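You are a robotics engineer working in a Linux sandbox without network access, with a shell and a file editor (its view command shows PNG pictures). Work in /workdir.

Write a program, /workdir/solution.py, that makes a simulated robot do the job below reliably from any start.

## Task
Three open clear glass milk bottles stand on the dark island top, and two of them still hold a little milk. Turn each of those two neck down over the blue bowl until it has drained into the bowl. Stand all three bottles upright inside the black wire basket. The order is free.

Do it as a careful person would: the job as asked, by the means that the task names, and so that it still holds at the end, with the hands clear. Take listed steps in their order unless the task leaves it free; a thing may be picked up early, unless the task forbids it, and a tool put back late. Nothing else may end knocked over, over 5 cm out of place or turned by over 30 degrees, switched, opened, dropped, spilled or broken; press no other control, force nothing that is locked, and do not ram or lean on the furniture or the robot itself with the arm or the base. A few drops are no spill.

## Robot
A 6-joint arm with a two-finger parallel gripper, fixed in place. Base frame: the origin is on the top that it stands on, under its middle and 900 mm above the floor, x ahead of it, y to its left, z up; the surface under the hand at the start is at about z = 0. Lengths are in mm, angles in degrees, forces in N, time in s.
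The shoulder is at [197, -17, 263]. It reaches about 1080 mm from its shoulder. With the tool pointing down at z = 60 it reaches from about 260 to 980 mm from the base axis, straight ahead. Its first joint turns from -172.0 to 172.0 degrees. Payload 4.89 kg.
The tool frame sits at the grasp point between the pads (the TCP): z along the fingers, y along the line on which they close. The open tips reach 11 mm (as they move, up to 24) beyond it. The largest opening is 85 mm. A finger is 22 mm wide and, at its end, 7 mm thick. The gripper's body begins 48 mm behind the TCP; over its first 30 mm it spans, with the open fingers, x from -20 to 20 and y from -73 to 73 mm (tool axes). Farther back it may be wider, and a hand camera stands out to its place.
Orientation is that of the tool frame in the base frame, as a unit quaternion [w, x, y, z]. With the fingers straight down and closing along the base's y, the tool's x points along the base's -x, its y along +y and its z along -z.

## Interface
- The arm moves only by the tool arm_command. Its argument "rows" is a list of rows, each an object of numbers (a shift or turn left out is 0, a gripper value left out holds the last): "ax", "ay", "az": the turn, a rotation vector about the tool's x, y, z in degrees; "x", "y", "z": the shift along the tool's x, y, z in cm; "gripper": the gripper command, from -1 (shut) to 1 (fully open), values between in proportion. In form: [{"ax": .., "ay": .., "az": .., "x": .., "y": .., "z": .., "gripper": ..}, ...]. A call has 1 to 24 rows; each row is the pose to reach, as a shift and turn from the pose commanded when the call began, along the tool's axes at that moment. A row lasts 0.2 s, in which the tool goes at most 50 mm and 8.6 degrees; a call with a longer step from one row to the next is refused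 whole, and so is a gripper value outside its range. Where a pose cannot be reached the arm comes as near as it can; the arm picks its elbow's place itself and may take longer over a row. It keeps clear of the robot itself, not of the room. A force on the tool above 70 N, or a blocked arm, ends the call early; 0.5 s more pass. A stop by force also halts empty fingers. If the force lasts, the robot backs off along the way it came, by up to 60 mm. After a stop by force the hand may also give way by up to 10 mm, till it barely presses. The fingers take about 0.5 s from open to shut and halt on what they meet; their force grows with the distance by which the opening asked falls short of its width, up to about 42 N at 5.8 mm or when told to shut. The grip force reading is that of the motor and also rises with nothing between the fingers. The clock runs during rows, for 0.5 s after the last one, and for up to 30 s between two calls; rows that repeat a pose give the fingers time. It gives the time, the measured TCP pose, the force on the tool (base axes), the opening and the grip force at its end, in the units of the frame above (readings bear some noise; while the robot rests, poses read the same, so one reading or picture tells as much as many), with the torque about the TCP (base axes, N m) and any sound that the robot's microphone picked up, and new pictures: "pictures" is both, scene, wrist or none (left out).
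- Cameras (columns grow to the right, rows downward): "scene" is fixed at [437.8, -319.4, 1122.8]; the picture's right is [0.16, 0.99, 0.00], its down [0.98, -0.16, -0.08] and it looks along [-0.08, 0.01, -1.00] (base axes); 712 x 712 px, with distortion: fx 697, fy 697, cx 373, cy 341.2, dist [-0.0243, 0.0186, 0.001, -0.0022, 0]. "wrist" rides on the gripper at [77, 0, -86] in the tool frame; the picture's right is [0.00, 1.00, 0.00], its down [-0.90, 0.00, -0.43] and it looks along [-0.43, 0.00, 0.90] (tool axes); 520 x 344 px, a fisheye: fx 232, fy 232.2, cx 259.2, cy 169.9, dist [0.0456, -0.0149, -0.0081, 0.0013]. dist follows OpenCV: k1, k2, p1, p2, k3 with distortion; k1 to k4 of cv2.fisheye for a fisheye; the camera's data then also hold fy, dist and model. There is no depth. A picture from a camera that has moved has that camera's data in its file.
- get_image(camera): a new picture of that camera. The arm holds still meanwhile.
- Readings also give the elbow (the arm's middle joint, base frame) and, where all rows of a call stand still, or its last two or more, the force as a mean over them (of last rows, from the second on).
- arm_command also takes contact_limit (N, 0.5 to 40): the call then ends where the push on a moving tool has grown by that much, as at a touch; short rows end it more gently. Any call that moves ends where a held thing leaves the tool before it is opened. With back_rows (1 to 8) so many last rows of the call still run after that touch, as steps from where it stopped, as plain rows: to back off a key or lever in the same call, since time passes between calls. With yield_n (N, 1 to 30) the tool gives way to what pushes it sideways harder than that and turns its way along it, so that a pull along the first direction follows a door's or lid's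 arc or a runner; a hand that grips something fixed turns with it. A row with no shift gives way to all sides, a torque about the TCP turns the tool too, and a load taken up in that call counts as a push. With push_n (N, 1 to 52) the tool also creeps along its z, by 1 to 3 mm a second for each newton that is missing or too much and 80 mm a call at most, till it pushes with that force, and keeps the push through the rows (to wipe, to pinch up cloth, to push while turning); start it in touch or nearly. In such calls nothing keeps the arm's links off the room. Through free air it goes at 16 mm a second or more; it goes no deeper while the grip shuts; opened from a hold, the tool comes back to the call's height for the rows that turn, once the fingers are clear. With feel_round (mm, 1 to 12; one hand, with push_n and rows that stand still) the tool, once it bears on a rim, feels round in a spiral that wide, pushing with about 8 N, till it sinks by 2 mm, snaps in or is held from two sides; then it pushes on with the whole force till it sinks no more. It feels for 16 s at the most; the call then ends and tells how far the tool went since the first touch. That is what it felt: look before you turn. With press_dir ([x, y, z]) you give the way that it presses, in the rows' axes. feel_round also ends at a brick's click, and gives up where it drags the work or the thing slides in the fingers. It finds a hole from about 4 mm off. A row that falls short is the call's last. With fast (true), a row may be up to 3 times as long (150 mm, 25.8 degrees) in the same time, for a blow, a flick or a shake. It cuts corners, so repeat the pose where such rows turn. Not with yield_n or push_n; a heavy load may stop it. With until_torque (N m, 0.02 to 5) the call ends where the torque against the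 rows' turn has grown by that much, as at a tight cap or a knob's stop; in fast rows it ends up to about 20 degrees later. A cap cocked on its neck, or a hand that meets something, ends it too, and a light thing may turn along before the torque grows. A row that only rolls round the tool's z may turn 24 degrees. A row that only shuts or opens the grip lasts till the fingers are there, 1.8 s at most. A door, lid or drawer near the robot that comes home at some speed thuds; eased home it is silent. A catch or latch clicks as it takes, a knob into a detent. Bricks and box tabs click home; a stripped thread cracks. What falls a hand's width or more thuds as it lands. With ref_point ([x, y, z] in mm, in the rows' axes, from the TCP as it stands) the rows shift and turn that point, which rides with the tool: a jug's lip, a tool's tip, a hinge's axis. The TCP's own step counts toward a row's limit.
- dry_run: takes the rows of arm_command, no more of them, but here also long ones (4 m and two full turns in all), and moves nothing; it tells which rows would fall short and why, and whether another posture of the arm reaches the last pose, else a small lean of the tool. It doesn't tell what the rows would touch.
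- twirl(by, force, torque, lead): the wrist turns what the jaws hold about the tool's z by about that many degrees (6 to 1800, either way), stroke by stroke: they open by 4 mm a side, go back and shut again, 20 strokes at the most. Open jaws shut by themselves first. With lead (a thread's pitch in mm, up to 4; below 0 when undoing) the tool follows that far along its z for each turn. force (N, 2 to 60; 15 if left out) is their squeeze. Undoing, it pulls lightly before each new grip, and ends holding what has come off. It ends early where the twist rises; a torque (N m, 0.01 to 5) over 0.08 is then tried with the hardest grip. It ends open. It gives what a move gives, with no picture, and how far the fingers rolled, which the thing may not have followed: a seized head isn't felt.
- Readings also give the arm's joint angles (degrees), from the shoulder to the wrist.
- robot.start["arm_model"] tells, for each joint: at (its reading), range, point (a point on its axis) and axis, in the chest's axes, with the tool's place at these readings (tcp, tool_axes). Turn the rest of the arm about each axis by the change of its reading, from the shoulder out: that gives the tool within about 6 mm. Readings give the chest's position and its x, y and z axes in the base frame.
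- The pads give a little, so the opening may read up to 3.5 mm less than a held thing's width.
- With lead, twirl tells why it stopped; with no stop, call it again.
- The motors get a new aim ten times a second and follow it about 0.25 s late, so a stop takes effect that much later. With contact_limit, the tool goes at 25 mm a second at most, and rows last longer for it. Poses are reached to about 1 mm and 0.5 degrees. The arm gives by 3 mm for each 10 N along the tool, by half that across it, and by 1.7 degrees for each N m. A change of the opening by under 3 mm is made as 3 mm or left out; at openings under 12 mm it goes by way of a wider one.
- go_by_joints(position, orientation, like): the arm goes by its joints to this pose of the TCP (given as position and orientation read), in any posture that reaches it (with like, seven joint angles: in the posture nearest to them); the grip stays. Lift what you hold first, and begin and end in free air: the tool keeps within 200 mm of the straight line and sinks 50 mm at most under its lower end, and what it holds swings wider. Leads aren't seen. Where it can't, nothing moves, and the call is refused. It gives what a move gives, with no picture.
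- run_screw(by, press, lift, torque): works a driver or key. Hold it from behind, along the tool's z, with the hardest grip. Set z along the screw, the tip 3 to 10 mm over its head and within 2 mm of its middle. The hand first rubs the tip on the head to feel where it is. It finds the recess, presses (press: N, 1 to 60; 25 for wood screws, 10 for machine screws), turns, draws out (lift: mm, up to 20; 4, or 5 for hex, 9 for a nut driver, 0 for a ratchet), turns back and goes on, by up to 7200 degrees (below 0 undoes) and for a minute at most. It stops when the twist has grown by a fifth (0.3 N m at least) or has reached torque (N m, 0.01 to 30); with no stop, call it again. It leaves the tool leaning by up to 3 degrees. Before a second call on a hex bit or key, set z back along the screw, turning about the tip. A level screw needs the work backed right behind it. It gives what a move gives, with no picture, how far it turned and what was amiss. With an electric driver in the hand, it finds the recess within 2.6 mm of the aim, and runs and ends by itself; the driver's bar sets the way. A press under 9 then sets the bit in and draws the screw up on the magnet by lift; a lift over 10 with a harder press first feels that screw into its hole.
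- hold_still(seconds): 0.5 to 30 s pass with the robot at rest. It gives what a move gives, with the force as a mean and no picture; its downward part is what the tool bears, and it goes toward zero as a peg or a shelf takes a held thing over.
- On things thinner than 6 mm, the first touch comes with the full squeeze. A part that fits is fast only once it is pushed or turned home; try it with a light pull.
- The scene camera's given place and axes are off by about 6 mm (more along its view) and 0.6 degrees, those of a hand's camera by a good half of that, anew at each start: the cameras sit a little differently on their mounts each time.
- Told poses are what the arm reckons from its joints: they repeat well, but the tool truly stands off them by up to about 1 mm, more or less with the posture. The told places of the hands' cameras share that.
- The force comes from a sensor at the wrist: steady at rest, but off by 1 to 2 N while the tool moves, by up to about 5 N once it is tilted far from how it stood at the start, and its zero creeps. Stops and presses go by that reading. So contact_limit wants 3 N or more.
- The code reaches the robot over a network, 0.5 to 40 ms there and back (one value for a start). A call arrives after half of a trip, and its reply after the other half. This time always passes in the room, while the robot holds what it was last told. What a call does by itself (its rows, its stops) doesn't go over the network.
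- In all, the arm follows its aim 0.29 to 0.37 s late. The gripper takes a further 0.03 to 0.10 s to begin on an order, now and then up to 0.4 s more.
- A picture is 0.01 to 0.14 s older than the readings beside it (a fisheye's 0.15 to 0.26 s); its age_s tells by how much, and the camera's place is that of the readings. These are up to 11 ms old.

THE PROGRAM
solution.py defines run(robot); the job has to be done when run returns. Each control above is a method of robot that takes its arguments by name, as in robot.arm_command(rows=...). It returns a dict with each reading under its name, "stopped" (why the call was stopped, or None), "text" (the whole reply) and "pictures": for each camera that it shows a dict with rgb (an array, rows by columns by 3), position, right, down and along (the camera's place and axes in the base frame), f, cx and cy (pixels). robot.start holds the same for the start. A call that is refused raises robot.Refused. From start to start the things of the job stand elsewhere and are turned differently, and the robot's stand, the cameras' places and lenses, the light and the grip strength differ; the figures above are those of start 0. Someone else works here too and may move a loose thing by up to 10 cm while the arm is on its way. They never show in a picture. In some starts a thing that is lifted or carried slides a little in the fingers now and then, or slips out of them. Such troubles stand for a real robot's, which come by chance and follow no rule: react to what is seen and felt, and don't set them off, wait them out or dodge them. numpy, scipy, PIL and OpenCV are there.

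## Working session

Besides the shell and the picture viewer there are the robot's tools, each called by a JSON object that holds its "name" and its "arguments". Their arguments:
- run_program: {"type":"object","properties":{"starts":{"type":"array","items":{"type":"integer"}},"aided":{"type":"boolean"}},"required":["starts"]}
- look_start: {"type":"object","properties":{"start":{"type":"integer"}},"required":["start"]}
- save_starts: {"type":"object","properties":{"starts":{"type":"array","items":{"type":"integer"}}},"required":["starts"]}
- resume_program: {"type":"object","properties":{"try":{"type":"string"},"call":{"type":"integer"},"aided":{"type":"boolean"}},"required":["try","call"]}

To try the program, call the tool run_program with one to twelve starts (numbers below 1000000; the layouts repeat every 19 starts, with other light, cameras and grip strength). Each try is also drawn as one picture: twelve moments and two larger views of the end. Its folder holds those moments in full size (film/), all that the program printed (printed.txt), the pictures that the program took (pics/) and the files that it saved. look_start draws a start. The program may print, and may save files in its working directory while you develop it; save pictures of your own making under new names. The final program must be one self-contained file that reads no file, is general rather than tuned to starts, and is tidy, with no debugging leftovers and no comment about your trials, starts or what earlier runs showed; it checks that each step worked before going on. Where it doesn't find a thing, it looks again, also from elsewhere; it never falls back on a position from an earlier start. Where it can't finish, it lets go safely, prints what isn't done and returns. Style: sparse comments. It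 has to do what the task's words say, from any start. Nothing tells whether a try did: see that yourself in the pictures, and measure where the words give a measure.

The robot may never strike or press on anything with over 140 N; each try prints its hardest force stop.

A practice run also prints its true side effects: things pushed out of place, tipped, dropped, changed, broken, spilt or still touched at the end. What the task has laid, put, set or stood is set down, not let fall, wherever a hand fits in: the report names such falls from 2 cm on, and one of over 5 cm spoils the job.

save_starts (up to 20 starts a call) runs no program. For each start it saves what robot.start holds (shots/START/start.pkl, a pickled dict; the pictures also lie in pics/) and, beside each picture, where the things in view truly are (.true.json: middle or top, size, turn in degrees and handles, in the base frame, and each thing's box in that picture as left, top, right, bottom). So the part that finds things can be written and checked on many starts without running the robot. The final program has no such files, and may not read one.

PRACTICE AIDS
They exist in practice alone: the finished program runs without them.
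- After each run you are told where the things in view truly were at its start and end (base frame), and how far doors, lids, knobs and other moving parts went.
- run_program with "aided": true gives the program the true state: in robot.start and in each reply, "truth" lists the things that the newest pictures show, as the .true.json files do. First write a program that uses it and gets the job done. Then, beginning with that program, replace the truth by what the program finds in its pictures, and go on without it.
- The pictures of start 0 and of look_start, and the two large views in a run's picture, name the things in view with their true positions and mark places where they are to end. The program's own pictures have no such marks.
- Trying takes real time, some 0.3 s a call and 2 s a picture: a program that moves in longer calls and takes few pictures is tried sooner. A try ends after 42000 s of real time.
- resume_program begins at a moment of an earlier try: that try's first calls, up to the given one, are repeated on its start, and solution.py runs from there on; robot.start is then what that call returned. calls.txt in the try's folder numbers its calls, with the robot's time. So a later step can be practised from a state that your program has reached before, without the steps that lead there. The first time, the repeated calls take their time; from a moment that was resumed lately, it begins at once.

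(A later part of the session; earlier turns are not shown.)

```bash
cd /workdir/dev; cat p6_job.py
```

```text
# ------------------------------------------------------------------------ job

# The wrist camera's distance from the arm's axis, its bearing, and the hand's heading from that bearing
SURVEY = [(350, 60, 180), (620, 48, 110), (400, 20, 260), (640, 22, 180), (780, -8, 70), (560, -6, 260),
          (340, -20, 100), (600, -33, 180), (780, -42, 70), (350, -62, 250), (620, -62, 110), (600, -82, 180)]
AROUND = np.array([60, 180, 280])


class Job:
    def __init__(self, robot):
        self.arm = Arm(robot)
        self.scene = View(robot.start["pictures"]["scene"], self.arm.q)
        self.mount = self.room = self.held = self.grip = None
        self.surveys, self.blocked = 0, []

    # Moving

    def check_hold(self):
        if self.held and self.arm.width < 30:
            self.held = self.grip = None
            raise Slipped("a bottle slipped out of the fingers")

    def move(self, path, **options):
        stopped = self.arm.follow(*path, **options)
        self.check_hold()
        if stopped or np.linalg.norm(self.arm.p - path[0][-1]) > 10:
            raise Trouble(f"the arm did not get there ({stopped})")

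    def plumb(self, z):
        p, R = self.arm.aim
        return np.array([[p[0], p[1], z]]), R[None]

    def lower(self, z, step=5):
        """Go straight down to z; tells whether a touch ended it."""
        touched = self.arm.follow(*self.plumb(z), step=step, contact_limit=4.5)
        self.check_hold()
        return bool(touched)

    def rise(self):
        """Go straight up to where the hand, or what it holds, is above the things."""
        for z, step in ((HOVER_Z, 15), (self.grip.z + LIFT if self.held else TRAVEL_Z, 30)):
            if self.arm.p[2] < z - 5:
                self.move(self.plumb(z), step=step)

    def travel(self, c):
        """Take the empty hand to a pose, above everything."""
        paths = travel_paths(self.arm.q, inverse(*pose(c)))
        options = [(path_cost((p[6:], R[6:]), OPEN_HAND) + 12 * i, (p, R)) for i, (p, R) in enumerate(paths)]
        self.move(cheapest(options, "for the arm"))

    def here(self):
        p, R = self.arm.aim
        return np.r_[p, heading_of(R), self.grip.pitch, 0]

    def carry(self, c):
        options = [(path_cost(path, self.grip.balls, self.room, self.room.others(self.held)) + 5 * i, path)
                   for i, path in enumerate(carry_paths(self.here(), c))]
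        self.move(cheapest(options, "to carry the bottle"), step=36, turn=6)

    def let_go(self):
        self.held = self.grip = None
        self.arm.set_opening(85)
        self.rise()

    # Looking

    def look(self, pictures="wrist"):
        """The wrist camera's view and, if asked for, the scene camera's."""
        self.arm.stay(pictures=pictures)
        shots = self.arm.reply["pictures"]
        views = [View(shots[name], self.arm.q, self.grip) for name in ("wrist", "scene") if name in shots]
        for view in views[1:]:
            view.C, view.R = self.scene.C, self.scene.R
            merge(self.scene, view)
        if self.mount is not None:
            register(self.scene, views[0], self.mount)
            views[0].compare(self.scene)
        return views

    def look_at(self, xy, headings=AROUND):
        views = []
        for c in look_poses(xy, bearing(xy) + headings):
            self.travel(c)
            views.append(self.look()[0])
        return views

    def look_over(self):
        """Views of the whole top, from a little elsewhere each time."""
        turn = (0, 8, 4)[self.surveys % 3]
        self.surveys += 1
        views = []
        for i, (r, angle, heading) in enumerate(SURVEY):
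            self.travel(camera_pose(AXIS[:2] + r * unit(angle + turn), 450, angle + turn + heading, 64.5))
            views.append(self.look("both" if i in (0, 1, 9, 11) else "wrist")[0])
        if self.mount is None:
            self.mount = calibrate(self.scene, views)
        for view in views:
            view.compare(self.scene)
        return views

    def bottles_in(self, views, xy, count, known):
        return [bottle for bottle in find_bottles(views, xy, count)
                if all(np.linalg.norm(bottle.xy - other) > 60 for other in known)]

    def survey(self):
        """Find the bowl, the basket and the bottles that don't yet stand in it."""
        views = self.look_over()
        bowl, bowl_fit = find_round(views, grid(*AREA, 10), BOWL)
        basket, basket_fit = find_basket(views)
        if basket_fit < 0.06:
            views += self.look_at(basket[:2])
            basket, basket_fit = find_basket(views)
        if bowl_fit < 0.35 or basket_fit < 0.035:
            raise Trouble("the bowl or the basket was not found")
        stood = []
        if self.room:
            self.room.move_basket(basket)
            stood = [bottle for bottle in self.room.bottles if self.room.in_basket(bottle.xy)]
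        bottles = stood + self.choose_bottles(views, [bottle.xy for bottle in stood])
        if len(bottles) < 3 and self.surveys < 3:
            raise Trouble("a bottle was not found")
        self.room = Room(self.scene, views, bottles, bowl, basket)

    def choose_bottles(self, views, known):
        """The bottles besides the known ones, after a closer look at doubtful places."""
        wanted = 3 - len(known)
        found = self.bottles_in(views, grid(*AREA, 4), 16, known)
        if 0 < wanted < len(found):
            low, high = 0.7 * found[wanted - 1].score, max(1.4 * found[wanted].score, 0.16)
            doubtful = [bottle for bottle in found[:wanted + 2] if low < bottle.score < high]
            for bottle in doubtful:
                views += self.look_at(bottle.xy, AROUND[::2])
            if doubtful:
                found = self.bottles_in(views, grid(*AREA, 4), 16, known)
        return [bottle for bottle in found[:wanted] if bottle.score > 0.14]

    def search(self, bottle):
        """Look from all sides for a bottle that is not where it was."""
        self.let_go()
        found = self.bottles_in(self.look_at(bottle.xy), square(bottle.xy, 128, 4), 8, self.room.others(bottle))
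        found = [other for other in found if other.score > 0.125 and other.milk >= bottle.milk]
        if not found:
            raise Trouble("a bottle is not where it was")
        bottle.xy, bottle.milk, bottle.sought = found[0].xy, found[0].milk and bottle.pours < 2, True

    def watch(self, views):
        """Follow the bowl and the standing bottles with milk; tells whether someone has moved any."""
        room = self.room
        bowl = moved_to(views, room.bowl, BOWL, 0.4)
        moved, room.bowl = bowl is not room.bowl, bowl
        for bottle in room.bottles:
            if bottle.milk and bottle is not self.held:
                xy = moved_to(views, bottle.xy, MILK, 0.6)
                free = all(np.linalg.norm(xy - other) > 60 for other in room.others(bottle) + [bowl])
                if xy is not bottle.xy and free and holds_milk(views, xy):
                    moved, bottle.xy = True, xy
        return moved

    def bottle_stays(self, bottle):
        """Check from close above that the bottle is where and as it was thought to be; if not, note what is so."""
        views = self.look()
        if self.watch(views):
            return False
        xy, score, milk = bottle_near(views[0], bottle.xy)
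        off = np.linalg.norm(xy - bottle.xy)
        if score < (0.42 if off > 5 else 0.22) or milk < bottle.milk:
            self.search(bottle)
            return False
        if off > 5 or bottle.handled:
            bottle.xy = xy
        if milk > bottle.milk and bottle.pours < 2:
            bottle.milk = True
            return False
        return off < 14

    def between_fingers(self, bottle):
        xy, score, milk = bottle_near(self.look()[0], bottle.xy)
        return milk >= bottle.milk and (score < 0.45 or np.linalg.norm(xy - bottle.xy) < 8)

    # Handling

    def pick(self, bottle, grip):
        just_seen, bottle.sought = bottle.sought, False
        heading = cheapest([reach(self.room, grip, bottle.xy, self.room.others(bottle))], "to a bottle")
        self.travel(grip.peek(bottle.xy, TRAVEL_Z, heading))
        self.move(self.plumb(HOVER_Z), step=25)
        if not (just_seen or self.bottle_stays(bottle)):
            return self.rise()
        self.move(pose([grip.at(bottle.xy, HOVER_Z, heading)]), step=15)
        if self.lower(grip.z) or not (just_seen or self.between_fingers(bottle)):
            return self.search(bottle)
        self.arm.set_opening(0)
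        if abs(self.arm.width - grip.width) > 6:
            return self.search(bottle)
        self.held, self.grip, bottle.handled = bottle, grip, True
        try:
            slid = self.lift()
        except Slipped:
            return self.let_go()
        if slid and bottle.regrips < 5:
            bottle.regrips += 1
            return self.set_down(bottle.xy, 0, LIFT)
        forget(self.scene, bottle.xy)
        self.watch(self.look("both"))

    def lift(self):
        """Lift the bottle to carrying height; tells whether it is seen or felt to have slid in the fingers."""
        grip, views = self.grip, []
        for z in (LIFT - 100, LIFT - 50, LIFT):
            self.move(self.plumb(grip.z + z), step=15)
            views += self.look()
        return slide(views, grip, self.arm.p + self.arm.R @ grip.on_axis(0)) > 9 or abs(self.arm.width - grip.width) > 6

    def drain(self):
        """Roll the bottle neck down over the bowl, slowly while the milk runs."""
        start = self.here()
        top, path = cheapest(pours(self.room, self.room.others(self.held)), "to pour")
        self.carry(top)
        if self.watch(self.look("both")):
            return
        stops = np.vstack([top, path])
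        try:
            self.move(pose(between(stops[:BRINK + 2], 4)), step=20, turn=3.5)
            views = self.look("both")
            if round_score(views, self.room.bowl[None], BOWL, 6)[0][0] > 0.3:
                self.move(pose(between(path[BRINK:DRAINED + 1], 4)), step=6, turn=0.9)
                self.move(pose(between(path[DRAINED:], 4)), step=10, turn=3)
                self.arm.stay(15)
                self.held.milk = False
                self.held.pours += 1
        finally:
            p, R = pose(stops)
            away = np.linalg.norm(p - self.arm.p, axis=1) + 200 * np.linalg.norm(R - self.arm.R, axis=(1, 2))
            self.arm.follow(*pose(between(stops[away.argmin()::-1], 4)), step=25, turn=5)
        self.check_hold()
        if self.held.milk:
            views += self.look()
            self.carry(start)
            if not self.watch(views + self.look("both")):
                raise Trouble("the bowl is not where it was")

    def set_down(self, xy, floor, play):
        """Lower the bottle till it stands, at most play higher than expected, and let go."""
        level = self.grip.z + floor
        touched = self.lower(level + 18) or self.lower(level - 30, step=2)
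        if not touched or self.arm.p[2] > level + play:
            self.blocked.append(xy)
            raise Trouble("a bottle found no footing")
        self.held.xy = xy
        self.let_go()

    def set_aside(self):
        self.watch(self.look("both"))
        xy, heading = free_spot(self.room, self.grip, self.held.xy, self.room.others(self.held) + self.blocked)
        self.carry(self.grip.at(xy, self.grip.z + LIFT, heading))
        self.set_down(xy, 0, self.grip.play)

    def stand_in_basket(self):
        xy, heading = next_slot(self.room, self.room.others(self.held))
        self.carry(NECK.at(xy, NECK.z + LIFT, heading))
        check_basket(self.look(), self.room.basket)
        if self.lower(NECK.z + 130):
            raise Trouble("something is in the way over the basket")
        check_basket(self.look(), self.room.basket)
        self.set_down(xy, BASKET_FLOOR, NECK.play)

    def step(self):
        if not self.held:
            self.pick(*next_bottle(self.room))
        elif self.grip is BODY and self.held.milk:
            self.drain()
        elif self.grip is BODY or self.held.milk:
            self.set_aside()
        else:
            self.stand_in_basket()

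    def verify(self):
        """Look at the basket, and strike the bottles that don't stand in it off the list."""
        room = self.room
        views = self.look_at(room.basket[:2])
        check_basket(views, room.basket)
        room.bottles = [bottle for bottle in room.bottles
                        if climb(lambda c: bottle_score(views, c), bottle.xy, [(12, 1.5)])[1] > 0.045]
        if len(room.bottles) < 3:
            raise Trouble("not all three bottles are seen in the basket")

    def clear_hand(self):
        """Get the hand up and empty, with any bottle stood on the top."""
        for _ in range(4):
            try:
                self.arm.stay()
                self.check_hold()
                if self.held:
                    self.rise()
                    self.set_aside()
                return self.let_go()
            except Trouble as trouble:
                print(f"While letting go: {trouble}.")

    def report(self):
        if not self.room:
            return print("Not done: no bottle is drained or in the basket.")
        bottles, waiting = self.room.bottles, self.room.waiting()
        print(f"Not done: {3 - len(bottles) + len(waiting)} of the bottles are not in the basket, "
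              f"{sum(bottle.milk for bottle in bottles)} hold milk and {3 - len(bottles)} were not found."
              + (" One is still in the hand, for want of a place to stand it." if self.held else ""))

    def do(self):
        steps = iter(range(50))
        for _ in range(6):
            try:
                self.survey()
                for _ in steps:
                    if not (self.held or self.room.waiting()):
                        return self.verify()
                    self.step()
                break
            except Trouble as trouble:
                print(f"Looking afresh: {trouble}.")
                self.clear_hand()
                if self.held:
                    break
        self.clear_hand()
        self.report()


def run(robot):
    Job(robot).do()
```

```bash
cd /workdir; for s in 2 5 12 14 16; do echo "=== $s"; cat runs/019_start$s/printed.txt | head -20; cat runs/019_start$s/notes.txt | cut -c1-220 | head -90; done
```

```text
=== 2
-1 0 > survey
11 68 bowl found [396.5  13.5] 0.756
11 68 basket found [ 337. -647.    0.] 0.112
11 68 found 12 [(0.36, array([ 381. , -118.5]), 'M'), (0.34, array([ 409. , -353.5]), 'M'), (0.25, array([ 568.5, -180. ]), ''), (0.12, array([ 463., -767.]), ''), (0.11, array([ 247. , -814.5]), '')]
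11 68 > pick [ 568.5 -180. ] False N
11 68 PLAN ['drained1', 'late1', 'milk1', 'milk2']
12 95 hover shift [0.5 0.5] 0.483 False ('err', array([0. , 0.5]), 0)
13 101 grasp shift [0.  1.5] 0.597 False ('err', array([-0.5,  1.5]), 0)
16 113 slide -0.308 43.1 ('true', -0.9, 0)
17 115 > stand_in_basket
18 122 basket 0.146 0.723
19 132 basket 0.164 0.645
19 144 touch set_down 5.3 42.3 [-0.8, -0.7, -1.4] stopped in row 13
19 148 > pick [ 381.  -118.5] True B
19 148 FAKE milk1 [ 381.  -118.5] [ 407.64 -207.8 ]
20 167 moved milk [ 407.64 -207.8 ] [ 382.14 -118.8 ] [381.0, -118.0, 95.0]
20 169 > pick [ 382.14 -118.8 ] True B
21 182 hover shift [-1.   0.5] 0.787 True ('err', array([ 0.14, -0.3 ]), 0)
22 193 grasp shift [-0.5 -0.5] 0.731 True ('err', array([ 0.64, -1.3 ]), 0)
25 204 slide 0.5 69.7 ('true', 1.1, 1)
26 206 > drain
26 206 FAKE late1 [396.5  13.5] [431.96   1.18]
28 223 preflow 0.055 0.396
30 233 moved bowl [431.96   1.18] [396.46  13.68] [397.0, 15.0, 30.0]
30 233 > drain
32 250 preflow 0.565 0.396
32 278 > set_aside
33 295 touch set_down 5.0 68.0 [-1.5, 1.1, -1.7] stopped in row 10
33 301 > pick [ 382.14 -118.8 ] False N
33 301 FAKE drained1 [ 382.14 -118.8 ] [ 358.93 -145.94]
34 306 hover shift [21. 33.] 0.448 False ('err', array([ 0.93, -0.94]), 0)
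34 309 > pick [ 379.93 -112.94] False N
35 313 hover shift [-1.   0.5] 0.607 False ('err', array([-0.07, -0.44]), 0)
36 319 grasp shift [0. 0.] 0.671 False ('err', array([-0.07, -0.44]), 0)
39 330 slide 1.423 42.8 ('true', 0.6, 0)
40 332 > stand_in_basket
41 338 basket 0.099 0.736
42 347 basket 0.125 0.631
42 358 touch set_down 5.6 42.3 [-1.0, -0.3, -2.3] stopped in row 13
42 363 > pick [ 409.  -353.5] True B
42 363 FAKE milk2 [ 409.  -353.5] [ 415.48 -316.34]
43 372 moved milk [ 415.48 -316.34] [ 409.48 -354.84] [409.0, -353.0, 95.0]
43 375 > pick [ 409.48 -354.84] True B
44 384 hover shift [-1.5  1. ] 0.794 True ('err', array([-1.02, -0.84]), 0)
45 395 grasp shift [-2.   0.5] 0.718 True ('err', array([-1.52, -1.34]), 0)
48 406 slide 35.0 72.5 ('true', 31.1, 0)
48 416 touch set_down 31.0 72.5 [-1.8, -1.9, -1.5] stopped in row 20
48 422 > pick [ 409.48 -354.84] True B
49 430 hover shift [0.  0.5] 0.793 True ('err', array([-0.52, -1.34]), 0)
50 441 grasp shift [-1.  0.] 0.716 True ('err', array([-1.52, -1.34]), 0)
53 452 slide 1.0 72.0 ('true', 0.6, 0)
54 453 > drain
56 473 preflow 0.575 0.396
56 500 > set_aside
57 520 touch set_down 2.0 68.9 [-1.6, -2.1, -1.7] stopped in row 12
57 526 > pick [ 409.48 -354.34] False N
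58 532 hover shift [3.  2.5] 0.695 False ('err', array([-0.52,  0.16]), 0)
59 538 grasp shift [0. 0.] 0.692 False ('err', array([-0.52,  0.16]), 0)
62 549 slide -2.269 42.8 ('true', 0.3, 0)
63 551 > stand_in_basket
64 556 basket 0.104 0.742
65 565 basket 0.114 0.685
65 576 touch set_down 5.2 42.8 [0.0, 0.4, -1.9] stopped in row 13
65 581 > verify
68 605 basket 0.115 0.383
68 605 verify [(0.076, array([10.5,  6. ]), False), (0.072, array([-9. , -4.5]), False), (0.12, array([ 0. , -1.5]), False)]
68 605 end 327 MB
=== 5
Looking afresh: the basket is not where it was.
Looking afresh: the basket is not where it was.
-1 0 > survey
11 70 bowl found [382.  -32.5] 0.715
11 70 basket found [ 237.5 -668.5    1.5] 0.119
11 70 found 12 [(0.37, array([ 471. , -350.5]), 'M'), (0.37, array([ 400. , -200.5]), 'M'), (0.26, array([ 513.5, -123. ]), ''), (0.11, array([ 226., -120.]), ''), (0.11, array([311.5, 268. ]), '')]
11 70 > pick [ 513.5 -123. ] False N
11 70 PLAN ['basket2', 'basket3', 'bowl1', 'milk2']
12 97 hover shift [ 1. -1.] 0.403 False ('err', array([ 1.5, -1. ]), 0)
13 103 grasp shift [-0.5  0.5] 0.37 False ('err', array([0. , 0.5]), 0)
16 116 slide 1.654 43.6 ('true', 0.8, 0)
17 118 > stand_in_basket
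18 125 basket 0.12 0.775
19 135 basket 0.177 0.53
19 147 touch set_down 5.4 43.6 [-1.5, 1.1, -3.5] stopped in row 13
19 152 > pick [ 400.  -200.5] True B
20 168 hover shift [1. 0.] 0.793 True ('err', array([ 1. , -0.5]), 0)
21 179 grasp shift [0.5 1. ] 0.74 True ('err', array([0.5, 0.5]), 0)
24 191 slide 3.0 73.2 ('true', 0.3, 0)
25 192 > drain
25 192 FAKE bowl1 [382.  -32.5] [423.49 -75.58]
27 209 preflow 0.061 0.417
29 219 moved bowl [423.49 -75.58] [382.49 -31.58] [381.0, -30.0, 30.0]
29 219 > drain
31 236 preflow 0.579 0.417
31 264 > set_aside
32 281 touch set_down 0.7 73.2 [-1.1, 0.9, -4.2] stopped in row 12
32 287 > pick [ 400.  -200.5] False N
33 293 hover shift [-1.   1.5] 0.695 False ('err', array([1., 0.]), 0)
34 299 grasp shift [-0.5  0.5] 0.698 False ('err', array([0.5, 0.5]), 0)
37 312 slide -1.538 42.8 ('true', -0.2, 0)
38 313 > stand_in_basket
38 313 FAKE basket2 [ 237.5 -668.5    1.5] [ 228.23 -638.49    1.5 ]
39 319 basket 0.036 2.916
39 319 TROUBLE stand_in_basket the basket is not where it was
39 319 > clear_hand
39 323 > set_aside
40 342 touch set_down 0.5 42.8 [-1.0, 0.7, -2.7] stopped in row 12
40 348 > survey
52 421 bowl found [381.5 -32.5] 0.561
52 421 basket found [ 237.5 -668.5    0.5] 0.076
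52 421 found 12 [(0.29, array([ 471., -351.]), 'M'), (0.21, array([ 398.5, -200. ]), ''), (0.12, array([288.5, 296. ]), ''), (0.11, array([208.5, 197. ]), ''), (0.11, array([173.5, -19. ]), 'M')]
52 421 > pick [ 398.5 -200. ] False N
53 439 hover shift [ 1.  -0.5] 0.684 False ('err', array([ 1.5, -0.5]), 0)
54 446 grasp shift [ 1.5 -2. ] 0.362 False ('err', array([ 2., -2.]), 0)
57 458 slide -1.538 42.4 ('true', -0.7, 1)
58 460 > stand_in_basket
58 460 FAKE basket3 [ 237.5 -668.5    0.5] [ 266.67 -645.39    0.5 ]
59 466 basket 0.031 3.148
59 466 TROUBLE stand_in_basket the basket is not where it was
59 466 > clear_hand
59 470 > set_aside
60 489 touch set_down -0.3 42.4 [-0.9, 0.5, -3.7] stopped in row 13
60 495 > survey
72 568 bowl found [381.5 -32.5] 0.542
72 568 basket found [ 237.5 -668.5    1.5] 0.102
72 568 found 12 [(0.36, array([ 471. , -350.5]), 'M'), (0.19, array([ 401.5, -201.5]), ''), (0.15, array([ 307. , -679.5]), ''), (0.11, array([ 628., -476.]), ''), (0.11, array([331.5, 281.5]), '')]
72 568 > pick [ 401.5 -201.5] False N
73 587 hover shift [ 0.5 -1. ] 0.689 False ('err', array([ 1. , -1.5]), 0)
74 593 grasp shift [0. 0.] 0.33 False ('err', array([ 0.5, -0.5]), 0)
77 605 slide -1.538 42.4 ('true', 0.1, 0)
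78 606 > stand_in_basket
79 612 basket 0.101 0.827
80 621 basket 0.136 0.736
80 633 touch set_down 4.6 42.4 [-1.1, 0.1, -3.4] stopped in row 13
80 638 > pick [ 471.  -350.5] True B
80 638 FAKE milk2 [ 471.  -350.5] [ 397.49 -324.16]
81 648 moved milk [ 397.49 -324.16] [ 468.99 -352.16] [470.0, -350.0, 95.0]
81 650 > pick [ 468.99 -352.16] True B
82 660 hover shift [1.  0.5] 0.8 True ('err', array([-0.01, -1.66]), 0)
83 671 grasp shift [1. 1.] 0.744 True ('err', array([-0.01, -1.16]), 0)
86 682 slide -0.5 72.0 ('true', 0.4, 0)
87 684 > drain
89 704 preflow 0.559 0.417
89 732 > set_aside
90 752 touch set_down 0.8 72.0 [-1.1, -0.9, -6.5] stopped in row 13
90 758 > pick [ 468.99 -352.16] False N
91 764 hover shift [2.5 3.5] 0.604 False ('err', array([0.49, 1.34]), 0)
92 770 grasp shift [0. 0.] 0.647 False ('err', array([0.49, 1.34]), 0)
95 782 slide -4.0 40.8 ('true', -1.2, 0)
96 784 > stand_in_basket
97 789 basket 0.111 0.691
98 799 basket 0.119 0.641
98 811 touch set_down 4.3 40.8 [-1.5, 1.0, -3.2] stopped in row 14
98 816 > verify
100 825 basket 0.121 0.445
100 825 verify [(0.095, array([ 3. , -4.5]), False), (0.078, array([ 6., -6.]), False), (0.132, array([ 3. , -1.5]), False)]
100 825 end 348 MB
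=== 12
Looking afresh: the basket is not where it was.
-1 0 > survey
11 72 bowl found [390.  49.] 0.841
11 72 basket found [ 325.5 -611.    -0.5] 0.113
11 72 found 12 [(0.35, array([ 363.5, -218.5]), 'M'), (0.31, array([ 440., -356.]), 'M'), (0.22, array([540. , -88.5]), ''), (0.11, array([328.5, 187. ]), ''), (0.09, array([302.5, 104.5]), '')]
11 72 > pick [540.  -88.5] False N
11 72 PLAN ['basket3', 'bowl2', 'empty1', 'late1']
11 72 FAKE empty1 [540.  -88.5] [533.96 -33.82]
12 98 hover shift [ -2.5 -35. ] 0.226 False ('err', array([-8.54, 19.18]), 0)
12 98 > search [533.96 -33.82] False
15 118 found 3 [(0.13, array([539.96, -88.32]), ''), (0.06, array([648.96,  93.68]), ''), (0.05, array([405.96,  78.68]), '')]
15 120 > pick [539.96 -88.32] False N
18 145 slide 0.923 43.5 ('true', -0.3, 0)
19 147 > stand_in_basket
20 153 basket 0.097 0.704
21 163 basket 0.144 0.67
21 174 touch set_down 5.4 43.5 [1.6, -0.7, -4.1] stopped in row 13
21 180 > pick [ 363.5 -218.5] True B
22 196 hover shift [ 1.  -0.5] 0.798 True ('err', array([1.5, 0. ]), 0)
23 207 grasp shift [ 1.5 -0.5] 0.753 True ('err', array([2., 0.]), 0)
26 219 slide -1.0 72.8 ('true', 0.8, 0)
27 220 > drain
27 220 FAKE late1 [390.  49.] [361.66   7.08]
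29 236 preflow 0.038 0.479
31 247 moved bowl [361.66   7.08] [389.66  50.58] [390.0, 50.0, 30.0]
31 247 > drain
33 265 preflow 0.652 0.521
33 294 > set_aside
34 312 touch set_down 0.8 72.8 [-3.1, 1.2, -0.3] stopped in row 12
34 318 > pick [ 363.5 -218.5] False N
35 324 hover shift [-0.5  2. ] 0.518 False ('err', array([0. , 1.5]), 0)
36 331 grasp shift [ 0.5 -0.5] 0.6 False ('err', array([0.5, 1. ]), 0)
39 343 slide -2.769 42.4 ('true', 0.2, 0)
40 345 > stand_in_basket
41 350 basket 0.095 0.659
42 360 basket 0.127 0.657
42 372 touch set_down 5.2 42.4 [-0.8, 0.7, -4.0] stopped in row 14
42 377 > pick [ 440. -356.] True B
43 388 hover shift [-0.5 -0.5] 0.788 True ('err', array([ 0.5, -0.5]), 0)
44 399 grasp shift [-1.5 -1.5] 0.722 True ('err', array([-0.5, -1.5]), 0)
47 411 slide 1.0 70.1 ('true', 0.8, 0)
48 412 > drain
48 412 FAKE bowl2 [389.66  50.58] [408.57   9.57]
50 434 preflow 0.038 0.5
52 448 moved bowl [408.57   9.57] [391.57  49.57] [390.0, 50.0, 30.0]
52 448 > drain
54 468 preflow 0.632 0.479
54 497 > set_aside
55 517 touch set_down 0.7 70.1 [-0.1, -0.4, -4.4] stopped in row 13
55 523 > pick [ 440. -356.] False N
56 530 hover shift [0.5 0. ] 0.68 False ('err', array([0.5, 1. ]), 0)
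57 536 grasp shift [ 0.  -0.5] 0.631 False ('err', array([0.5, 0.5]), 0)
60 549 slide -0.808 43.2 ('true', -0.2, 0)
61 551 > stand_in_basket
61 551 FAKE basket3 [ 325.5 -611.    -0.5] [ 339.18 -587.68   -0.5 ]
62 556 basket 0.022 5.312
62 556 TROUBLE stand_in_basket the basket is not where it was
62 556 > clear_hand
62 560 > set_aside
63 578 touch set_down 0.5 43.2 [-0.9, -0.1, -3.8] stopped in row 13
63 585 > survey
75 660 bowl found [390.5  48.5] 0.583
75 660 basket found [ 325.5 -611.     0.5] 0.095
75 660 found 12 [(0.17, array([ 424.5, -308. ]), ''), (0.15, array([ 391.5, -624.5]), ''), (0.14, array([ 263. , -628.5]), ''), (0.11, array([329.5, 180.5]), ''), (0.1, array([207.5, 229. ]), '')]
75 660 > pick [ 424.5 -308. ] False N
76 678 hover shift [-1.  -2.5] 0.485 False ('err', array([ 1.5, -1.5]), 0)
77 685 grasp shift [-1.  -1.5] 0.372 False ('err', array([ 1.5, -0.5]), 0)
80 697 slide -1.308 43.2 ('true', -0.3, 1)
81 699 > stand_in_basket
82 704 basket 0.117 0.67
83 713 basket 0.128 0.626
83 724 touch set_down 5.0 43.2 [-1.1, 0.9, -2.0] stopped in row 13
83 730 > verify
86 755 basket 0.115 0.366
86 755 verify [(0.123, array([1.5, 1.5]), False), (0.114, array([ 0. , -1.5]), False), (0.072, array([0., 0.]), False)]
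86 755 end 355 MB
=== 14
Looking afresh: a bottle is not where it was.
Looking afresh: the basket is not where it was.
Looking afresh: the basket is not where it was.
-1 0 > survey
11 70 bowl found [396.   59.5] 0.768
11 70 basket found [ 326.  -560.5   -1. ] 0.13
11 70 found 12 [(0.39, array([ 417. , -111.5]), 'M'), (0.31, array([ 692. , -102.5]), ''), (0.3, array([316.5, -98. ]), 'M'), (0.1, array([415. , 119.5]), ''), (0.09, array([279. , 121.5]), '')]
11 70 > pick [ 692.  -102.5] False N
11 70 PLAN ['basket2', 'basket3', 'drained1', 'late2']
12 97 hover shift [0.  0.5] 0.895 False ('err', array([1., 1.]), 0)
13 104 grasp shift [1. 0.] 0.689 False ('err', array([2. , 0.5]), 0)
16 116 slide 0.423 40.9 ('true', 0.4, 1)
17 117 > stand_in_basket
18 125 basket 0.151 0.638
19 134 basket 0.146 0.709
19 146 touch set_down 6.1 40.9 [0.4, 0.3, -2.7] stopped in row 13
19 151 > pick [ 417.  -111.5] True B
20 167 hover shift [1.5 0.5] 0.776 True ('err', array([2.5, 1. ]), 0)
21 178 grasp shift [0.5 0. ] 0.745 True ('err', array([1.5, 0.5]), 0)
24 190 slide 1.0 73.1 ('true', 0.3, 0)
25 192 > drain
27 209 preflow 0.397 0.333
27 240 > set_aside
28 257 touch set_down 1.0 72.8 [0.6, 2.9, -3.8] stopped in row 12
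28 263 > pick [ 417.  -111.5] False N
28 263 FAKE drained1 [ 417.  -111.5] [483.51 -81.35]
29 270 hover shift [36.5 24. ] 0.03 False ('err', array([103.01,  54.65]), 0)
29 270 > search [483.51 -81.35] False
32 289 found 3 [(0.12, array([ 417.51, -110.35]), ''), (0.09, array([ 559.51, -200.85]), ''), (0.08, array([389.51, -20.35]), '')]
32 289 TROUBLE search a bottle is not where it was
32 289 TROUBLE pick a bottle is not where it was
32 289 > clear_hand
32 292 > survey
44 364 bowl found [397.  59.] 0.548
44 364 basket found [ 326.  -560.5   -1. ] 0.105
44 364 found 12 [(0.27, array([316. , -97.5]), 'M'), (0.19, array([ 417.5, -111.5]), ''), (0.14, array([321., 241.]), ''), (0.11, array([ 394., -577.]), ''), (0.11, array([ 708.5, -200. ]), '')]
48 406 found 16 [(0.3, array([316. , -97.5]), 'M'), (0.21, array([ 418. , -111.5]), ''), (0.14, array([321., 241.]), ''), (0.11, array([ 394., -577.]), ''), (0.11, array([208.5, 274.5]), '')]
48 406 > pick [ 418.  -111.5] False N
49 420 hover shift [ 1.  -0.5] 0.375 False ('err', array([2., 0.]), 0)
50 427 grasp shift [-1.  1.] 0.35 False ('err', array([0. , 1.5]), 0)
53 440 slide -2.038 43.2 ('true', -0.1, 0)
54 441 > stand_in_basket
54 441 FAKE basket2 [ 326.  -560.5   -1. ] [ 309.3  -495.04   -1.  ]
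55 446 basket 0.022 4.112
55 446 TROUBLE stand_in_basket the basket is not where it was
55 446 > clear_hand
55 451 > set_aside
56 470 touch set_down 2.2 40.9 [0.2, 0.3, -3.2] stopped in row 13
56 476 > survey
68 549 bowl found [395.5  60. ] 0.572
68 549 basket found [ 326.5 -561.5   -2.5] 0.109
68 549 found 12 [(0.33, array([315.5, -97. ]), 'M'), (0.24, array([ 417., -111.]), ''), (0.14, array([ 394.5, -575.5]), ''), (0.11, array([305.5, 337. ]), ''), (0.11, array([ 647., -342.]), '')]
68 549 > pick [ 417. -111.] False N
69 570 hover shift [ 1.  -0.5] 0.383 False ('err', array([2. , 0.5]), 0)
70 576 grasp shift [-0.5  0. ] 0.363 False ('err', array([0.5, 1. ]), 0)
73 589 slide -0.308 40.9 ('true', 0.3, 0)
74 590 > stand_in_basket
74 590 FAKE basket3 [ 326.5 -561.5   -2.5] [ 292.86 -537.88   -2.5 ]
75 596 basket 0.037 3.465
75 596 TROUBLE stand_in_basket the basket is not where it was
75 596 > clear_hand
75 600 > set_aside
76 616 touch set_down 19.4 40.3 [0.8, 0.1, -2.4] stopped in row 22
76 622 > survey
88 695 bowl found [396.5  59.5] 0.581
88 695 basket found [ 326.  -560.5    0. ] 0.107
88 695 found 12 [(0.34, array([316.5, -98.5]), 'M'), (0.22, array([ 415.5, -109.5]), ''), (0.16, array([ 391.5, -573. ]), ''), (0.1, array([ 712. , -288.5]), ''), (0.09, array([ 603.5, -406.5]), '')]
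88 695 > pick [ 415.5 -109.5] False N
89 715 hover shift [ 1. -2.] 0.446 False ('err', array([ 1.5, -0.5]), 0)
90 721 grasp shift [-0.5 -1. ] 0.331 False ('err', array([0. , 0.5]), 0)
93 734 slide -2.769 40.9 ('true', 0.7, 0)
94 736 > stand_in_basket
95 742 basket 0.113 0.732
96 751 basket 0.15 0.723
96 763 touch set_down 5.6 40.9 [0.4, 0.4, -2.5] stopped in row 13
96 768 > pick [316.5 -98.5] True B
97 779 hover shift [1. 0.] 0.786 True ('err', array([ 1.5, -0.5]), 0)
98 790 grasp shift [1. 0.] 0.698 True ('err', array([ 1.5, -0.5]), 0)
101 802 slide 0.5 71.9 ('true', 1.8, 0)
102 803 > drain
102 803 FAKE late2 [396.5  59.5] [454.68  -0.79]
104 820 preflow 0.029 0.812
106 830 moved bowl [454.68  -0.79] [398.18  59.71] [396.0, 61.0, 30.0]
106 830 > drain
108 847 preflow 0.656 0.75
108 876 > set_aside
109 893 touch set_down 2.2 71.3 [0.2, 1.8, -4.3] stopped in row 11
109 899 > pick [316.5 -98.5] False N
110 905 hover shift [0.  2.5] 0.581 False ('err', array([-0.5,  1. ]), 0)
111 911 grasp shift [ 1.5 -1.5] 0.615 False ('err', array([ 1. , -0.5]), 0)
114 923 slide -1.538 43.5 ('true', 0.2, 0)
115 925 > stand_in_basket
116 930 basket 0.095 0.811
=== 16
-1 0 > survey
11 71 bowl found [401.5 133.5] 0.736
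11 71 basket found [ 803.5 -344.5   46. ] 0.053
14 108 basket found [ 803.  -344.5   46. ] 0.095
14 108 found 15 [(0.34, array([440.5, -79.5]), 'M'), (0.29, array([711., -58.]), 'M'), (0.26, array([703.5, 235.5]), ''), (0.15, array([1079. , -424.5]), ''), (0.1, array([1002., -484.]), '')]
14 108 > pick [703.5 235.5] False N
14 108 PLAN ['bowl2', 'drained2', 'late1', 'milk2']
15 131 hover shift [26. 34.] 0.432 False ('err', array([26.5, 33.5]), 0)
15 133 > pick [729.5 269.5] False N
16 138 hover shift [-16.   24.5] 0.418 False ('err', array([10.5, 58. ]), 0)
16 138 > search [729.5 269.5] False
19 159 found 3 [(0.14, array([703. , 235.5]), ''), (0.09, array([708. , 142.5]), ''), (0.09, array([830.5, 184. ]), '')]
19 160 > pick [703.  235.5] False N
22 189 slide -0.308 42.4 ('true', 0.8, 0)
23 191 > stand_in_basket
24 198 basket 0.098 0.652
25 207 basket 0.128 0.654
25 219 touch set_down 6.1 42.0 [-0.7, 0.0, -1.8] stopped in row 13
25 225 > pick [440.5 -79.5] True B
26 241 hover shift [1. 0.] 0.794 True ('err', array([ 0.5, -1.5]), 0)
27 252 grasp shift [1.5 0. ] 0.726 True ('err', array([ 1. , -1.5]), 0)
30 264 slide -1.0 73.2 ('true', 0.5, 0)
31 265 > drain
31 265 FAKE late1 [401.5 133.5] [450.78 157.92]
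33 283 preflow 0.096 0.562
35 294 moved bowl [450.78 157.92] [402.78 134.92] [400.0, 136.0, 30.0]
35 294 > drain
37 310 preflow 0.637 0.792
37 339 > set_aside
38 357 touch set_down 0.6 73.2 [-0.1, 0.3, -4.0] stopped in row 12
38 363 > pick [440.5 -79.5] False N
39 369 hover shift [-2.   0.5] 0.618 False ('err', array([-1.5,  0. ]), 0)
40 375 grasp shift [ 2.  -1.5] 0.609 False ('err', array([ 0.5, -1.5]), 0)
43 388 slide -4.0 43.5 ('true', -0.4, 0)
44 389 > stand_in_basket
45 396 basket 0.099 1.038
46 405 basket 0.127 0.644
46 417 touch set_down 4.9 43.5 [-0.5, 0.9, -0.7] stopped in row 14
46 422 > pick [711. -58.] True B
46 422 FAKE milk2 [711. -58.] [667.5   -6.72]
47 434 moved milk [667.5   -6.72] [711.5  -56.22] [710.0, -56.0, 95.0]
47 436 > pick [711.5  -56.22] True B
48 446 hover shift [-1.5 -1.5] 0.793 True ('err', array([ 0.  , -1.72]), 0)
49 457 grasp shift [ 0. -1.] 0.732 True ('err', array([ 1.5 , -1.22]), 0)
52 469 slide -2.0 70.5 ('true', 0.2, 0)
53 470 > drain
53 470 FAKE bowl2 [402.78 134.92] [429.4   77.62]
55 488 preflow -0.011 0.771
57 499 moved bowl [429.4   77.62] [400.9  132.62] [400.0, 136.0, 30.0]
57 499 > drain
59 517 preflow 0.699 0.75
59 546 > set_aside
60 564 touch set_down 0.7 70.5 [0.2, 3.0, -1.4] stopped in row 13
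60 571 > pick [711.5  -56.22] False N
60 571 FAKE drained2 [711.5  -56.22] [667.84 -70.31]
61 578 hover shift [37.  13.5] 0.321 False ('err', array([-4.16,  1.19]), 0)
61 578 > search [667.84 -70.31] False
64 599 found 3 [(0.17, array([708.84, -58.81]), ''), (0.12, array([790.84,  14.19]), ''), (0.08, array([ 742.84, -121.31]), ''), (0.07, array([679.84,   5.69]), '')]
64 601 > pick [708.84 -58.81] False N
67 625 slide -2.269 43.1 ('true', 0.4, 0)
68 627 > stand_in_basket
69 633 basket 0.087 0.778
70 642 basket 0.098 0.797
70 654 touch set_down 5.4 43.1 [-0.4, 1.1, -1.8] stopped in row 13
70 659 > verify
73 676 basket 0.131 0.39
73 676 verify [(0.083, array([-3., -9.]), False), (0.08, array([ 0. , -4.5]), False), (0.068, array([ 4.5, -3. ]), False)]
73 676 end 355 MB
```

```bash
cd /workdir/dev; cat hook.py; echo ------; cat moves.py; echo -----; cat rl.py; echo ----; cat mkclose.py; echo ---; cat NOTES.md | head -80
```

```text
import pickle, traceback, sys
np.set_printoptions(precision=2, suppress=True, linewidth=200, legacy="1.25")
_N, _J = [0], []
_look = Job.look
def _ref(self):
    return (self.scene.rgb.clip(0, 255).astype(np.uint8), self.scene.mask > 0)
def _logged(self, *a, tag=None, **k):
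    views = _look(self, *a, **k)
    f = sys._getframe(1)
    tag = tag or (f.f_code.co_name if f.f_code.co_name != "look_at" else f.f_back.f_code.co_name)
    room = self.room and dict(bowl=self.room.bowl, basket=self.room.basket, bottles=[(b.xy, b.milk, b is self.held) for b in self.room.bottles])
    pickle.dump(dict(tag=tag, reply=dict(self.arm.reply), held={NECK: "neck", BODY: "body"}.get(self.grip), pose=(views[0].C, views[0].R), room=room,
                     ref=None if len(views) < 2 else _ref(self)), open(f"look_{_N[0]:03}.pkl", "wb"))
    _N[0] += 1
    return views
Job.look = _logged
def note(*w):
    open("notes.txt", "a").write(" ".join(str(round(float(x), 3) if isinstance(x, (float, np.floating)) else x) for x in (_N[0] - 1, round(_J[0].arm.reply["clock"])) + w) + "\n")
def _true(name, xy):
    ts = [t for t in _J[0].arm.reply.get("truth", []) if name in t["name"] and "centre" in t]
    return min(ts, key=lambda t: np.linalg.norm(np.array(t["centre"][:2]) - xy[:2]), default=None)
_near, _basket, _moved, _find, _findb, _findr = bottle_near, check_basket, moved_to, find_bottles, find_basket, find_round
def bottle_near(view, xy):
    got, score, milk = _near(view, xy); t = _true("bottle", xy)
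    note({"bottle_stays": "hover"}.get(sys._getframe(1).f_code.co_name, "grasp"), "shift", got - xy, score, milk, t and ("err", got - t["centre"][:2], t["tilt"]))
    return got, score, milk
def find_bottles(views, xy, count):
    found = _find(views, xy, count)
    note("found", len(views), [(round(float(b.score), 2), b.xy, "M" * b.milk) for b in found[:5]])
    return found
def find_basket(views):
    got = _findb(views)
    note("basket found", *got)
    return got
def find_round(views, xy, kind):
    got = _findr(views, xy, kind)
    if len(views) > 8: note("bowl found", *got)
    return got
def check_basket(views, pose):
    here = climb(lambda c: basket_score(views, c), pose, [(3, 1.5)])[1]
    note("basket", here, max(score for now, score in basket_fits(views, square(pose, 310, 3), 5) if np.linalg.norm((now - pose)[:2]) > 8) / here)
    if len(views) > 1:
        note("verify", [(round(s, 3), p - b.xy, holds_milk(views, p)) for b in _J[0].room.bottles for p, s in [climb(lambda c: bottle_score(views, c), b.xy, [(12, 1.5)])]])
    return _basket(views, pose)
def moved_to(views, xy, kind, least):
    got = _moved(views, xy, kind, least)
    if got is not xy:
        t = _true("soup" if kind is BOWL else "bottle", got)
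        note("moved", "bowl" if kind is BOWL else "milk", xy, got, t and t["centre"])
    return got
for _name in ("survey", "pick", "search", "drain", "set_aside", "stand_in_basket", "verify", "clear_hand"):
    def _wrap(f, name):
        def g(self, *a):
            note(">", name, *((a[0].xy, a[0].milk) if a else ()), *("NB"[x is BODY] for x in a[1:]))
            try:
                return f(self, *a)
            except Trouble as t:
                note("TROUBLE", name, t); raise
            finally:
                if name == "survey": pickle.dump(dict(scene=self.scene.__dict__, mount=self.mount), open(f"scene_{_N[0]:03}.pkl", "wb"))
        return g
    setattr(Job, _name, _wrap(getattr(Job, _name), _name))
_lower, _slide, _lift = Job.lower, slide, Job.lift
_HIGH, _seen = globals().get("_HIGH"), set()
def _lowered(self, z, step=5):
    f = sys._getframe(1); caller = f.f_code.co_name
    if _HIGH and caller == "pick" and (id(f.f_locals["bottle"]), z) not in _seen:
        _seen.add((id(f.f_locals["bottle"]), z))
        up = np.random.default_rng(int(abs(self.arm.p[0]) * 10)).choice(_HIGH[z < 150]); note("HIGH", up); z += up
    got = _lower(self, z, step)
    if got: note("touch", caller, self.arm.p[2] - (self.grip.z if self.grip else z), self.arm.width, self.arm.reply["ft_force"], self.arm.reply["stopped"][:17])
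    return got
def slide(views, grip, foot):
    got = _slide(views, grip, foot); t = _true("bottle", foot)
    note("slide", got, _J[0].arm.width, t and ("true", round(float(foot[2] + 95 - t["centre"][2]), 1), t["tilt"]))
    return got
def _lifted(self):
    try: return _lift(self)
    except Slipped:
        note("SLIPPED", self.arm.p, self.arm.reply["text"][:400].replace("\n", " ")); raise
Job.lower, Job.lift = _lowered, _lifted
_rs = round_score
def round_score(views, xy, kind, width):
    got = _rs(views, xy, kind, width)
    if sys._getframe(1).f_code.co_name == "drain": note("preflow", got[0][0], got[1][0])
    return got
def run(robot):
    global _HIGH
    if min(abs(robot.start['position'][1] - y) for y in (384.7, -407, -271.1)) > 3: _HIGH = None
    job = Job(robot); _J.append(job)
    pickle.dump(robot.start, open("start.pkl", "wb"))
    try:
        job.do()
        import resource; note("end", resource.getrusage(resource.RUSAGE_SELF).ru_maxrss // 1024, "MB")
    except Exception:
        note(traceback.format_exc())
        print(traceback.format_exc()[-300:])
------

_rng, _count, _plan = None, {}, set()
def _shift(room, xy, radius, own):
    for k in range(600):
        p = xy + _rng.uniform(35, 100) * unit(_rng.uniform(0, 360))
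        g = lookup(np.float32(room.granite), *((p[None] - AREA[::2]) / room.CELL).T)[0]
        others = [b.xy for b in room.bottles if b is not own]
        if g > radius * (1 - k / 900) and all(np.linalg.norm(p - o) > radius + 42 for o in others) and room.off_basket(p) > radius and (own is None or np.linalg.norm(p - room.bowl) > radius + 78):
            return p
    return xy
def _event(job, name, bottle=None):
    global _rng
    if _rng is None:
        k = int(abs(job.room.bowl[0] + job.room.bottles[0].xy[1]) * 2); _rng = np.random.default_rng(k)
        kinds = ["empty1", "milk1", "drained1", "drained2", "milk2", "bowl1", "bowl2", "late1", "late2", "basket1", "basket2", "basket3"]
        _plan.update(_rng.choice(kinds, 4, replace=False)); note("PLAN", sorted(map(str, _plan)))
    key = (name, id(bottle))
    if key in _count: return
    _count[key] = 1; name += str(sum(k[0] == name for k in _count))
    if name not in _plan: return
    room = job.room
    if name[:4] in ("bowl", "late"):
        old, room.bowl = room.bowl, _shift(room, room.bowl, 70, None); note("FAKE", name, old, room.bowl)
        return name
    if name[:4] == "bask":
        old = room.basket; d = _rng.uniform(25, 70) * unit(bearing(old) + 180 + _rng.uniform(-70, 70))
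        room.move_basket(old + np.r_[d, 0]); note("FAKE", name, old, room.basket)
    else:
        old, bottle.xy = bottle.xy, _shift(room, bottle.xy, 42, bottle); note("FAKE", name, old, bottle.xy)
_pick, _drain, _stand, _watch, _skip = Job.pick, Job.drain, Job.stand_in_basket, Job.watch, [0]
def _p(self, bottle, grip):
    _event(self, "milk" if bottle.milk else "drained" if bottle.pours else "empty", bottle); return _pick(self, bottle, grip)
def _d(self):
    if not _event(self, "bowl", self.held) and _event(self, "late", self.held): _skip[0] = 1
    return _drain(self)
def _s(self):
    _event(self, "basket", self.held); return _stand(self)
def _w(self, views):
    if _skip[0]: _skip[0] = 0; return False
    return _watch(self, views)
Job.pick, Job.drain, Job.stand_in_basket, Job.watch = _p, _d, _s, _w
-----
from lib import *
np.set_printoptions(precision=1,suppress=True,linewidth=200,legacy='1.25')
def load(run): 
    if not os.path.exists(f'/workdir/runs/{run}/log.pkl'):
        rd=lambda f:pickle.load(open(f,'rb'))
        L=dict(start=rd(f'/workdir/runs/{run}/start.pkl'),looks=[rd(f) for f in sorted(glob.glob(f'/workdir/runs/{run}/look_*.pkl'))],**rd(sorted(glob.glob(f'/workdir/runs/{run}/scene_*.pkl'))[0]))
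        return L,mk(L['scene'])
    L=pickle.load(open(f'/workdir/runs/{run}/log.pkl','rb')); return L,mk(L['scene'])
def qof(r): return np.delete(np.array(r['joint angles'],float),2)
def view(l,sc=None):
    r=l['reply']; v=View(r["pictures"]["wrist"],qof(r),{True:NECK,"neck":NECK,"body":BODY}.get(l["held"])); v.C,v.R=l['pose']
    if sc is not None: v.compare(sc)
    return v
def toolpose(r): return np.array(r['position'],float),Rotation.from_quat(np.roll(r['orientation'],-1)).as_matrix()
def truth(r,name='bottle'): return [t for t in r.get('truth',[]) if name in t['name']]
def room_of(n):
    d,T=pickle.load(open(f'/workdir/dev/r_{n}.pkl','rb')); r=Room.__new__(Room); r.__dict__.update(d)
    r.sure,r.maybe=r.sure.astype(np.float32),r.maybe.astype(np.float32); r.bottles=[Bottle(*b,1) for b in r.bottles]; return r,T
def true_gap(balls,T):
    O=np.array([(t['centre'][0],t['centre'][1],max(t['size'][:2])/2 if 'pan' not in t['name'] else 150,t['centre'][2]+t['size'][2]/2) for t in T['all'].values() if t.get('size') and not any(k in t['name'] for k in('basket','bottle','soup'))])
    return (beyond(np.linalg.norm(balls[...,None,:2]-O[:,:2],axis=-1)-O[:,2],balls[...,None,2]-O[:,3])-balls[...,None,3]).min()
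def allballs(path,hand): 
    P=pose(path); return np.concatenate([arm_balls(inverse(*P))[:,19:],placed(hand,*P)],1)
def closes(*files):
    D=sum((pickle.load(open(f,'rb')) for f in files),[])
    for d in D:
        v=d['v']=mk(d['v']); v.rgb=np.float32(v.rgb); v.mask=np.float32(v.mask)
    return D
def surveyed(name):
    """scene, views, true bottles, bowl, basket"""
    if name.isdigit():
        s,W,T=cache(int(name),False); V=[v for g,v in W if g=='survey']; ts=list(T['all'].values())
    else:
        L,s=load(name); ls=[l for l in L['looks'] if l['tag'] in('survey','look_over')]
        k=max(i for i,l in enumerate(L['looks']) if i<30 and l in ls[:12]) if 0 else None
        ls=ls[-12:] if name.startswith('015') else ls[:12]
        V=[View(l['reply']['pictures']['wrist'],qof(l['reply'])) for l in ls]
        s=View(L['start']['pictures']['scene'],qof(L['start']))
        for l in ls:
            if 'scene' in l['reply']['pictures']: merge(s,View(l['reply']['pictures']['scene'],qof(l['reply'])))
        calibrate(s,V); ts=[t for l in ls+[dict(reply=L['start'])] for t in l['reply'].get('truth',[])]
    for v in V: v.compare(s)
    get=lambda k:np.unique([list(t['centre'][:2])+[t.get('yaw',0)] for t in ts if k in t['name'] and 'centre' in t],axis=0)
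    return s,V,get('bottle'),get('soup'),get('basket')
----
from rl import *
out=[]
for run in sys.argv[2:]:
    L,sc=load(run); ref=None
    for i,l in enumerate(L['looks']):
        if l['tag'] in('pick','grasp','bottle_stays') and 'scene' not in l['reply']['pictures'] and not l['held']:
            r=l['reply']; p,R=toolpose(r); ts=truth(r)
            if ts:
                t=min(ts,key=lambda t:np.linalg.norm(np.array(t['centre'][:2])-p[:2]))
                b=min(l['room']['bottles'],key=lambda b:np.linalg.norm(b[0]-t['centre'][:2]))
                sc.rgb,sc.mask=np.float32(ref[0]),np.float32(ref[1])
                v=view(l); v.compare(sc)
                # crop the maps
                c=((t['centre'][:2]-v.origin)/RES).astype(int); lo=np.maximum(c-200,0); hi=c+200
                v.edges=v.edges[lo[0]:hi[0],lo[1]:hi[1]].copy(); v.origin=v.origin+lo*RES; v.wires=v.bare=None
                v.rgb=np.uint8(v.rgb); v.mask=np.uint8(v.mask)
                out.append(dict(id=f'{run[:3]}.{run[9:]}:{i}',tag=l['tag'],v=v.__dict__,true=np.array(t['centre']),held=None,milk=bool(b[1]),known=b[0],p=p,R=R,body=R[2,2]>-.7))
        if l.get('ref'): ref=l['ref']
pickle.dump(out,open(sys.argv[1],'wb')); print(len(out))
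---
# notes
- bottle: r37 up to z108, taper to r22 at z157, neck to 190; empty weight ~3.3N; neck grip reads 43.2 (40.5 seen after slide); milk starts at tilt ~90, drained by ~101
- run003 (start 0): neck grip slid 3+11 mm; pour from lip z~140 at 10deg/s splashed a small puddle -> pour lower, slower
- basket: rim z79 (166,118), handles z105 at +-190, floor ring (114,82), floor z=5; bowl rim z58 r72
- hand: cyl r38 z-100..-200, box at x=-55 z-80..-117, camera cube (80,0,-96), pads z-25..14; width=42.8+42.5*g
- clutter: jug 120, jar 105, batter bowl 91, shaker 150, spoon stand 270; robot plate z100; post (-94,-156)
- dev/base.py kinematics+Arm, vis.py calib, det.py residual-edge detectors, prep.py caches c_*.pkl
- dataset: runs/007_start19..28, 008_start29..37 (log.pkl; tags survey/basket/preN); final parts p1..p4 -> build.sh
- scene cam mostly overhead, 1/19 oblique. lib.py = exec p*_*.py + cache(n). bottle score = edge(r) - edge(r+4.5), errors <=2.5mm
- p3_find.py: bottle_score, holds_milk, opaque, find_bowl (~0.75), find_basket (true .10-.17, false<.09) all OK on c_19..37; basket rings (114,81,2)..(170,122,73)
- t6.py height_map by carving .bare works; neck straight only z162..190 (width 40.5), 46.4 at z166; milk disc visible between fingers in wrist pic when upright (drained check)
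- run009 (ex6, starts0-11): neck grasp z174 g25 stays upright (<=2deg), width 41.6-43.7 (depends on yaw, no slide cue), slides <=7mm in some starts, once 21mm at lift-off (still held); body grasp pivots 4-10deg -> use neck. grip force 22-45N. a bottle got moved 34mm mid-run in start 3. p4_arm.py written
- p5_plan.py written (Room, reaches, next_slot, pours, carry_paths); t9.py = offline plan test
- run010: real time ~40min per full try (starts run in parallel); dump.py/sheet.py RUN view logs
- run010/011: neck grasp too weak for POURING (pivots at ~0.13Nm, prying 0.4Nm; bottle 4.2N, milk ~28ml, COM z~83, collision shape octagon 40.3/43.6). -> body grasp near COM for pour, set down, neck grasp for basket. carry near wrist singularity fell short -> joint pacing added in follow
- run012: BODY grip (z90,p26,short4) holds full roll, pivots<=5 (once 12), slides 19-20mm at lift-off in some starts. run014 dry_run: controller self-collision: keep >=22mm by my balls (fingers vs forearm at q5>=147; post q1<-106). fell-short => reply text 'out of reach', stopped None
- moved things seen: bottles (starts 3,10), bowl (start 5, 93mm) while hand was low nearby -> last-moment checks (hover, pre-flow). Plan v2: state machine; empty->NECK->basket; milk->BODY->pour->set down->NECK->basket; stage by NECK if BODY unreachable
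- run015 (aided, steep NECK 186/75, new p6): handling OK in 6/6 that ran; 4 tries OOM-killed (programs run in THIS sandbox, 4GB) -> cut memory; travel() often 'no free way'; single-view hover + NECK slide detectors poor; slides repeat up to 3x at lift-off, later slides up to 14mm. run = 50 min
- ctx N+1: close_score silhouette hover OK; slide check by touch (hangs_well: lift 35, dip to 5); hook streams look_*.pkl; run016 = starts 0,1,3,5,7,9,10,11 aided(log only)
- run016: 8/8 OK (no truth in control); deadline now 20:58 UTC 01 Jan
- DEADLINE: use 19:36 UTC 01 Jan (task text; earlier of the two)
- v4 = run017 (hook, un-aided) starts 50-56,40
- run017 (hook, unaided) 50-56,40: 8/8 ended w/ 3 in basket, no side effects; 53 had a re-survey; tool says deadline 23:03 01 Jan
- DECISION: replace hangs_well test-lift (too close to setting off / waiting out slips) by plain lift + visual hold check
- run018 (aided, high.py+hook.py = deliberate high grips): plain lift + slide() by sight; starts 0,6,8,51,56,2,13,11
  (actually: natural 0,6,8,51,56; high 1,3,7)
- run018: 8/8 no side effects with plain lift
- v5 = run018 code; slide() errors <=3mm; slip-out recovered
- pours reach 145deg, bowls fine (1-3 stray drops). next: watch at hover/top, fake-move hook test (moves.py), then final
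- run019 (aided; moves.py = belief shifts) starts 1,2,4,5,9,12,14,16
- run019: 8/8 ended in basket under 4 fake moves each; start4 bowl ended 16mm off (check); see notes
```

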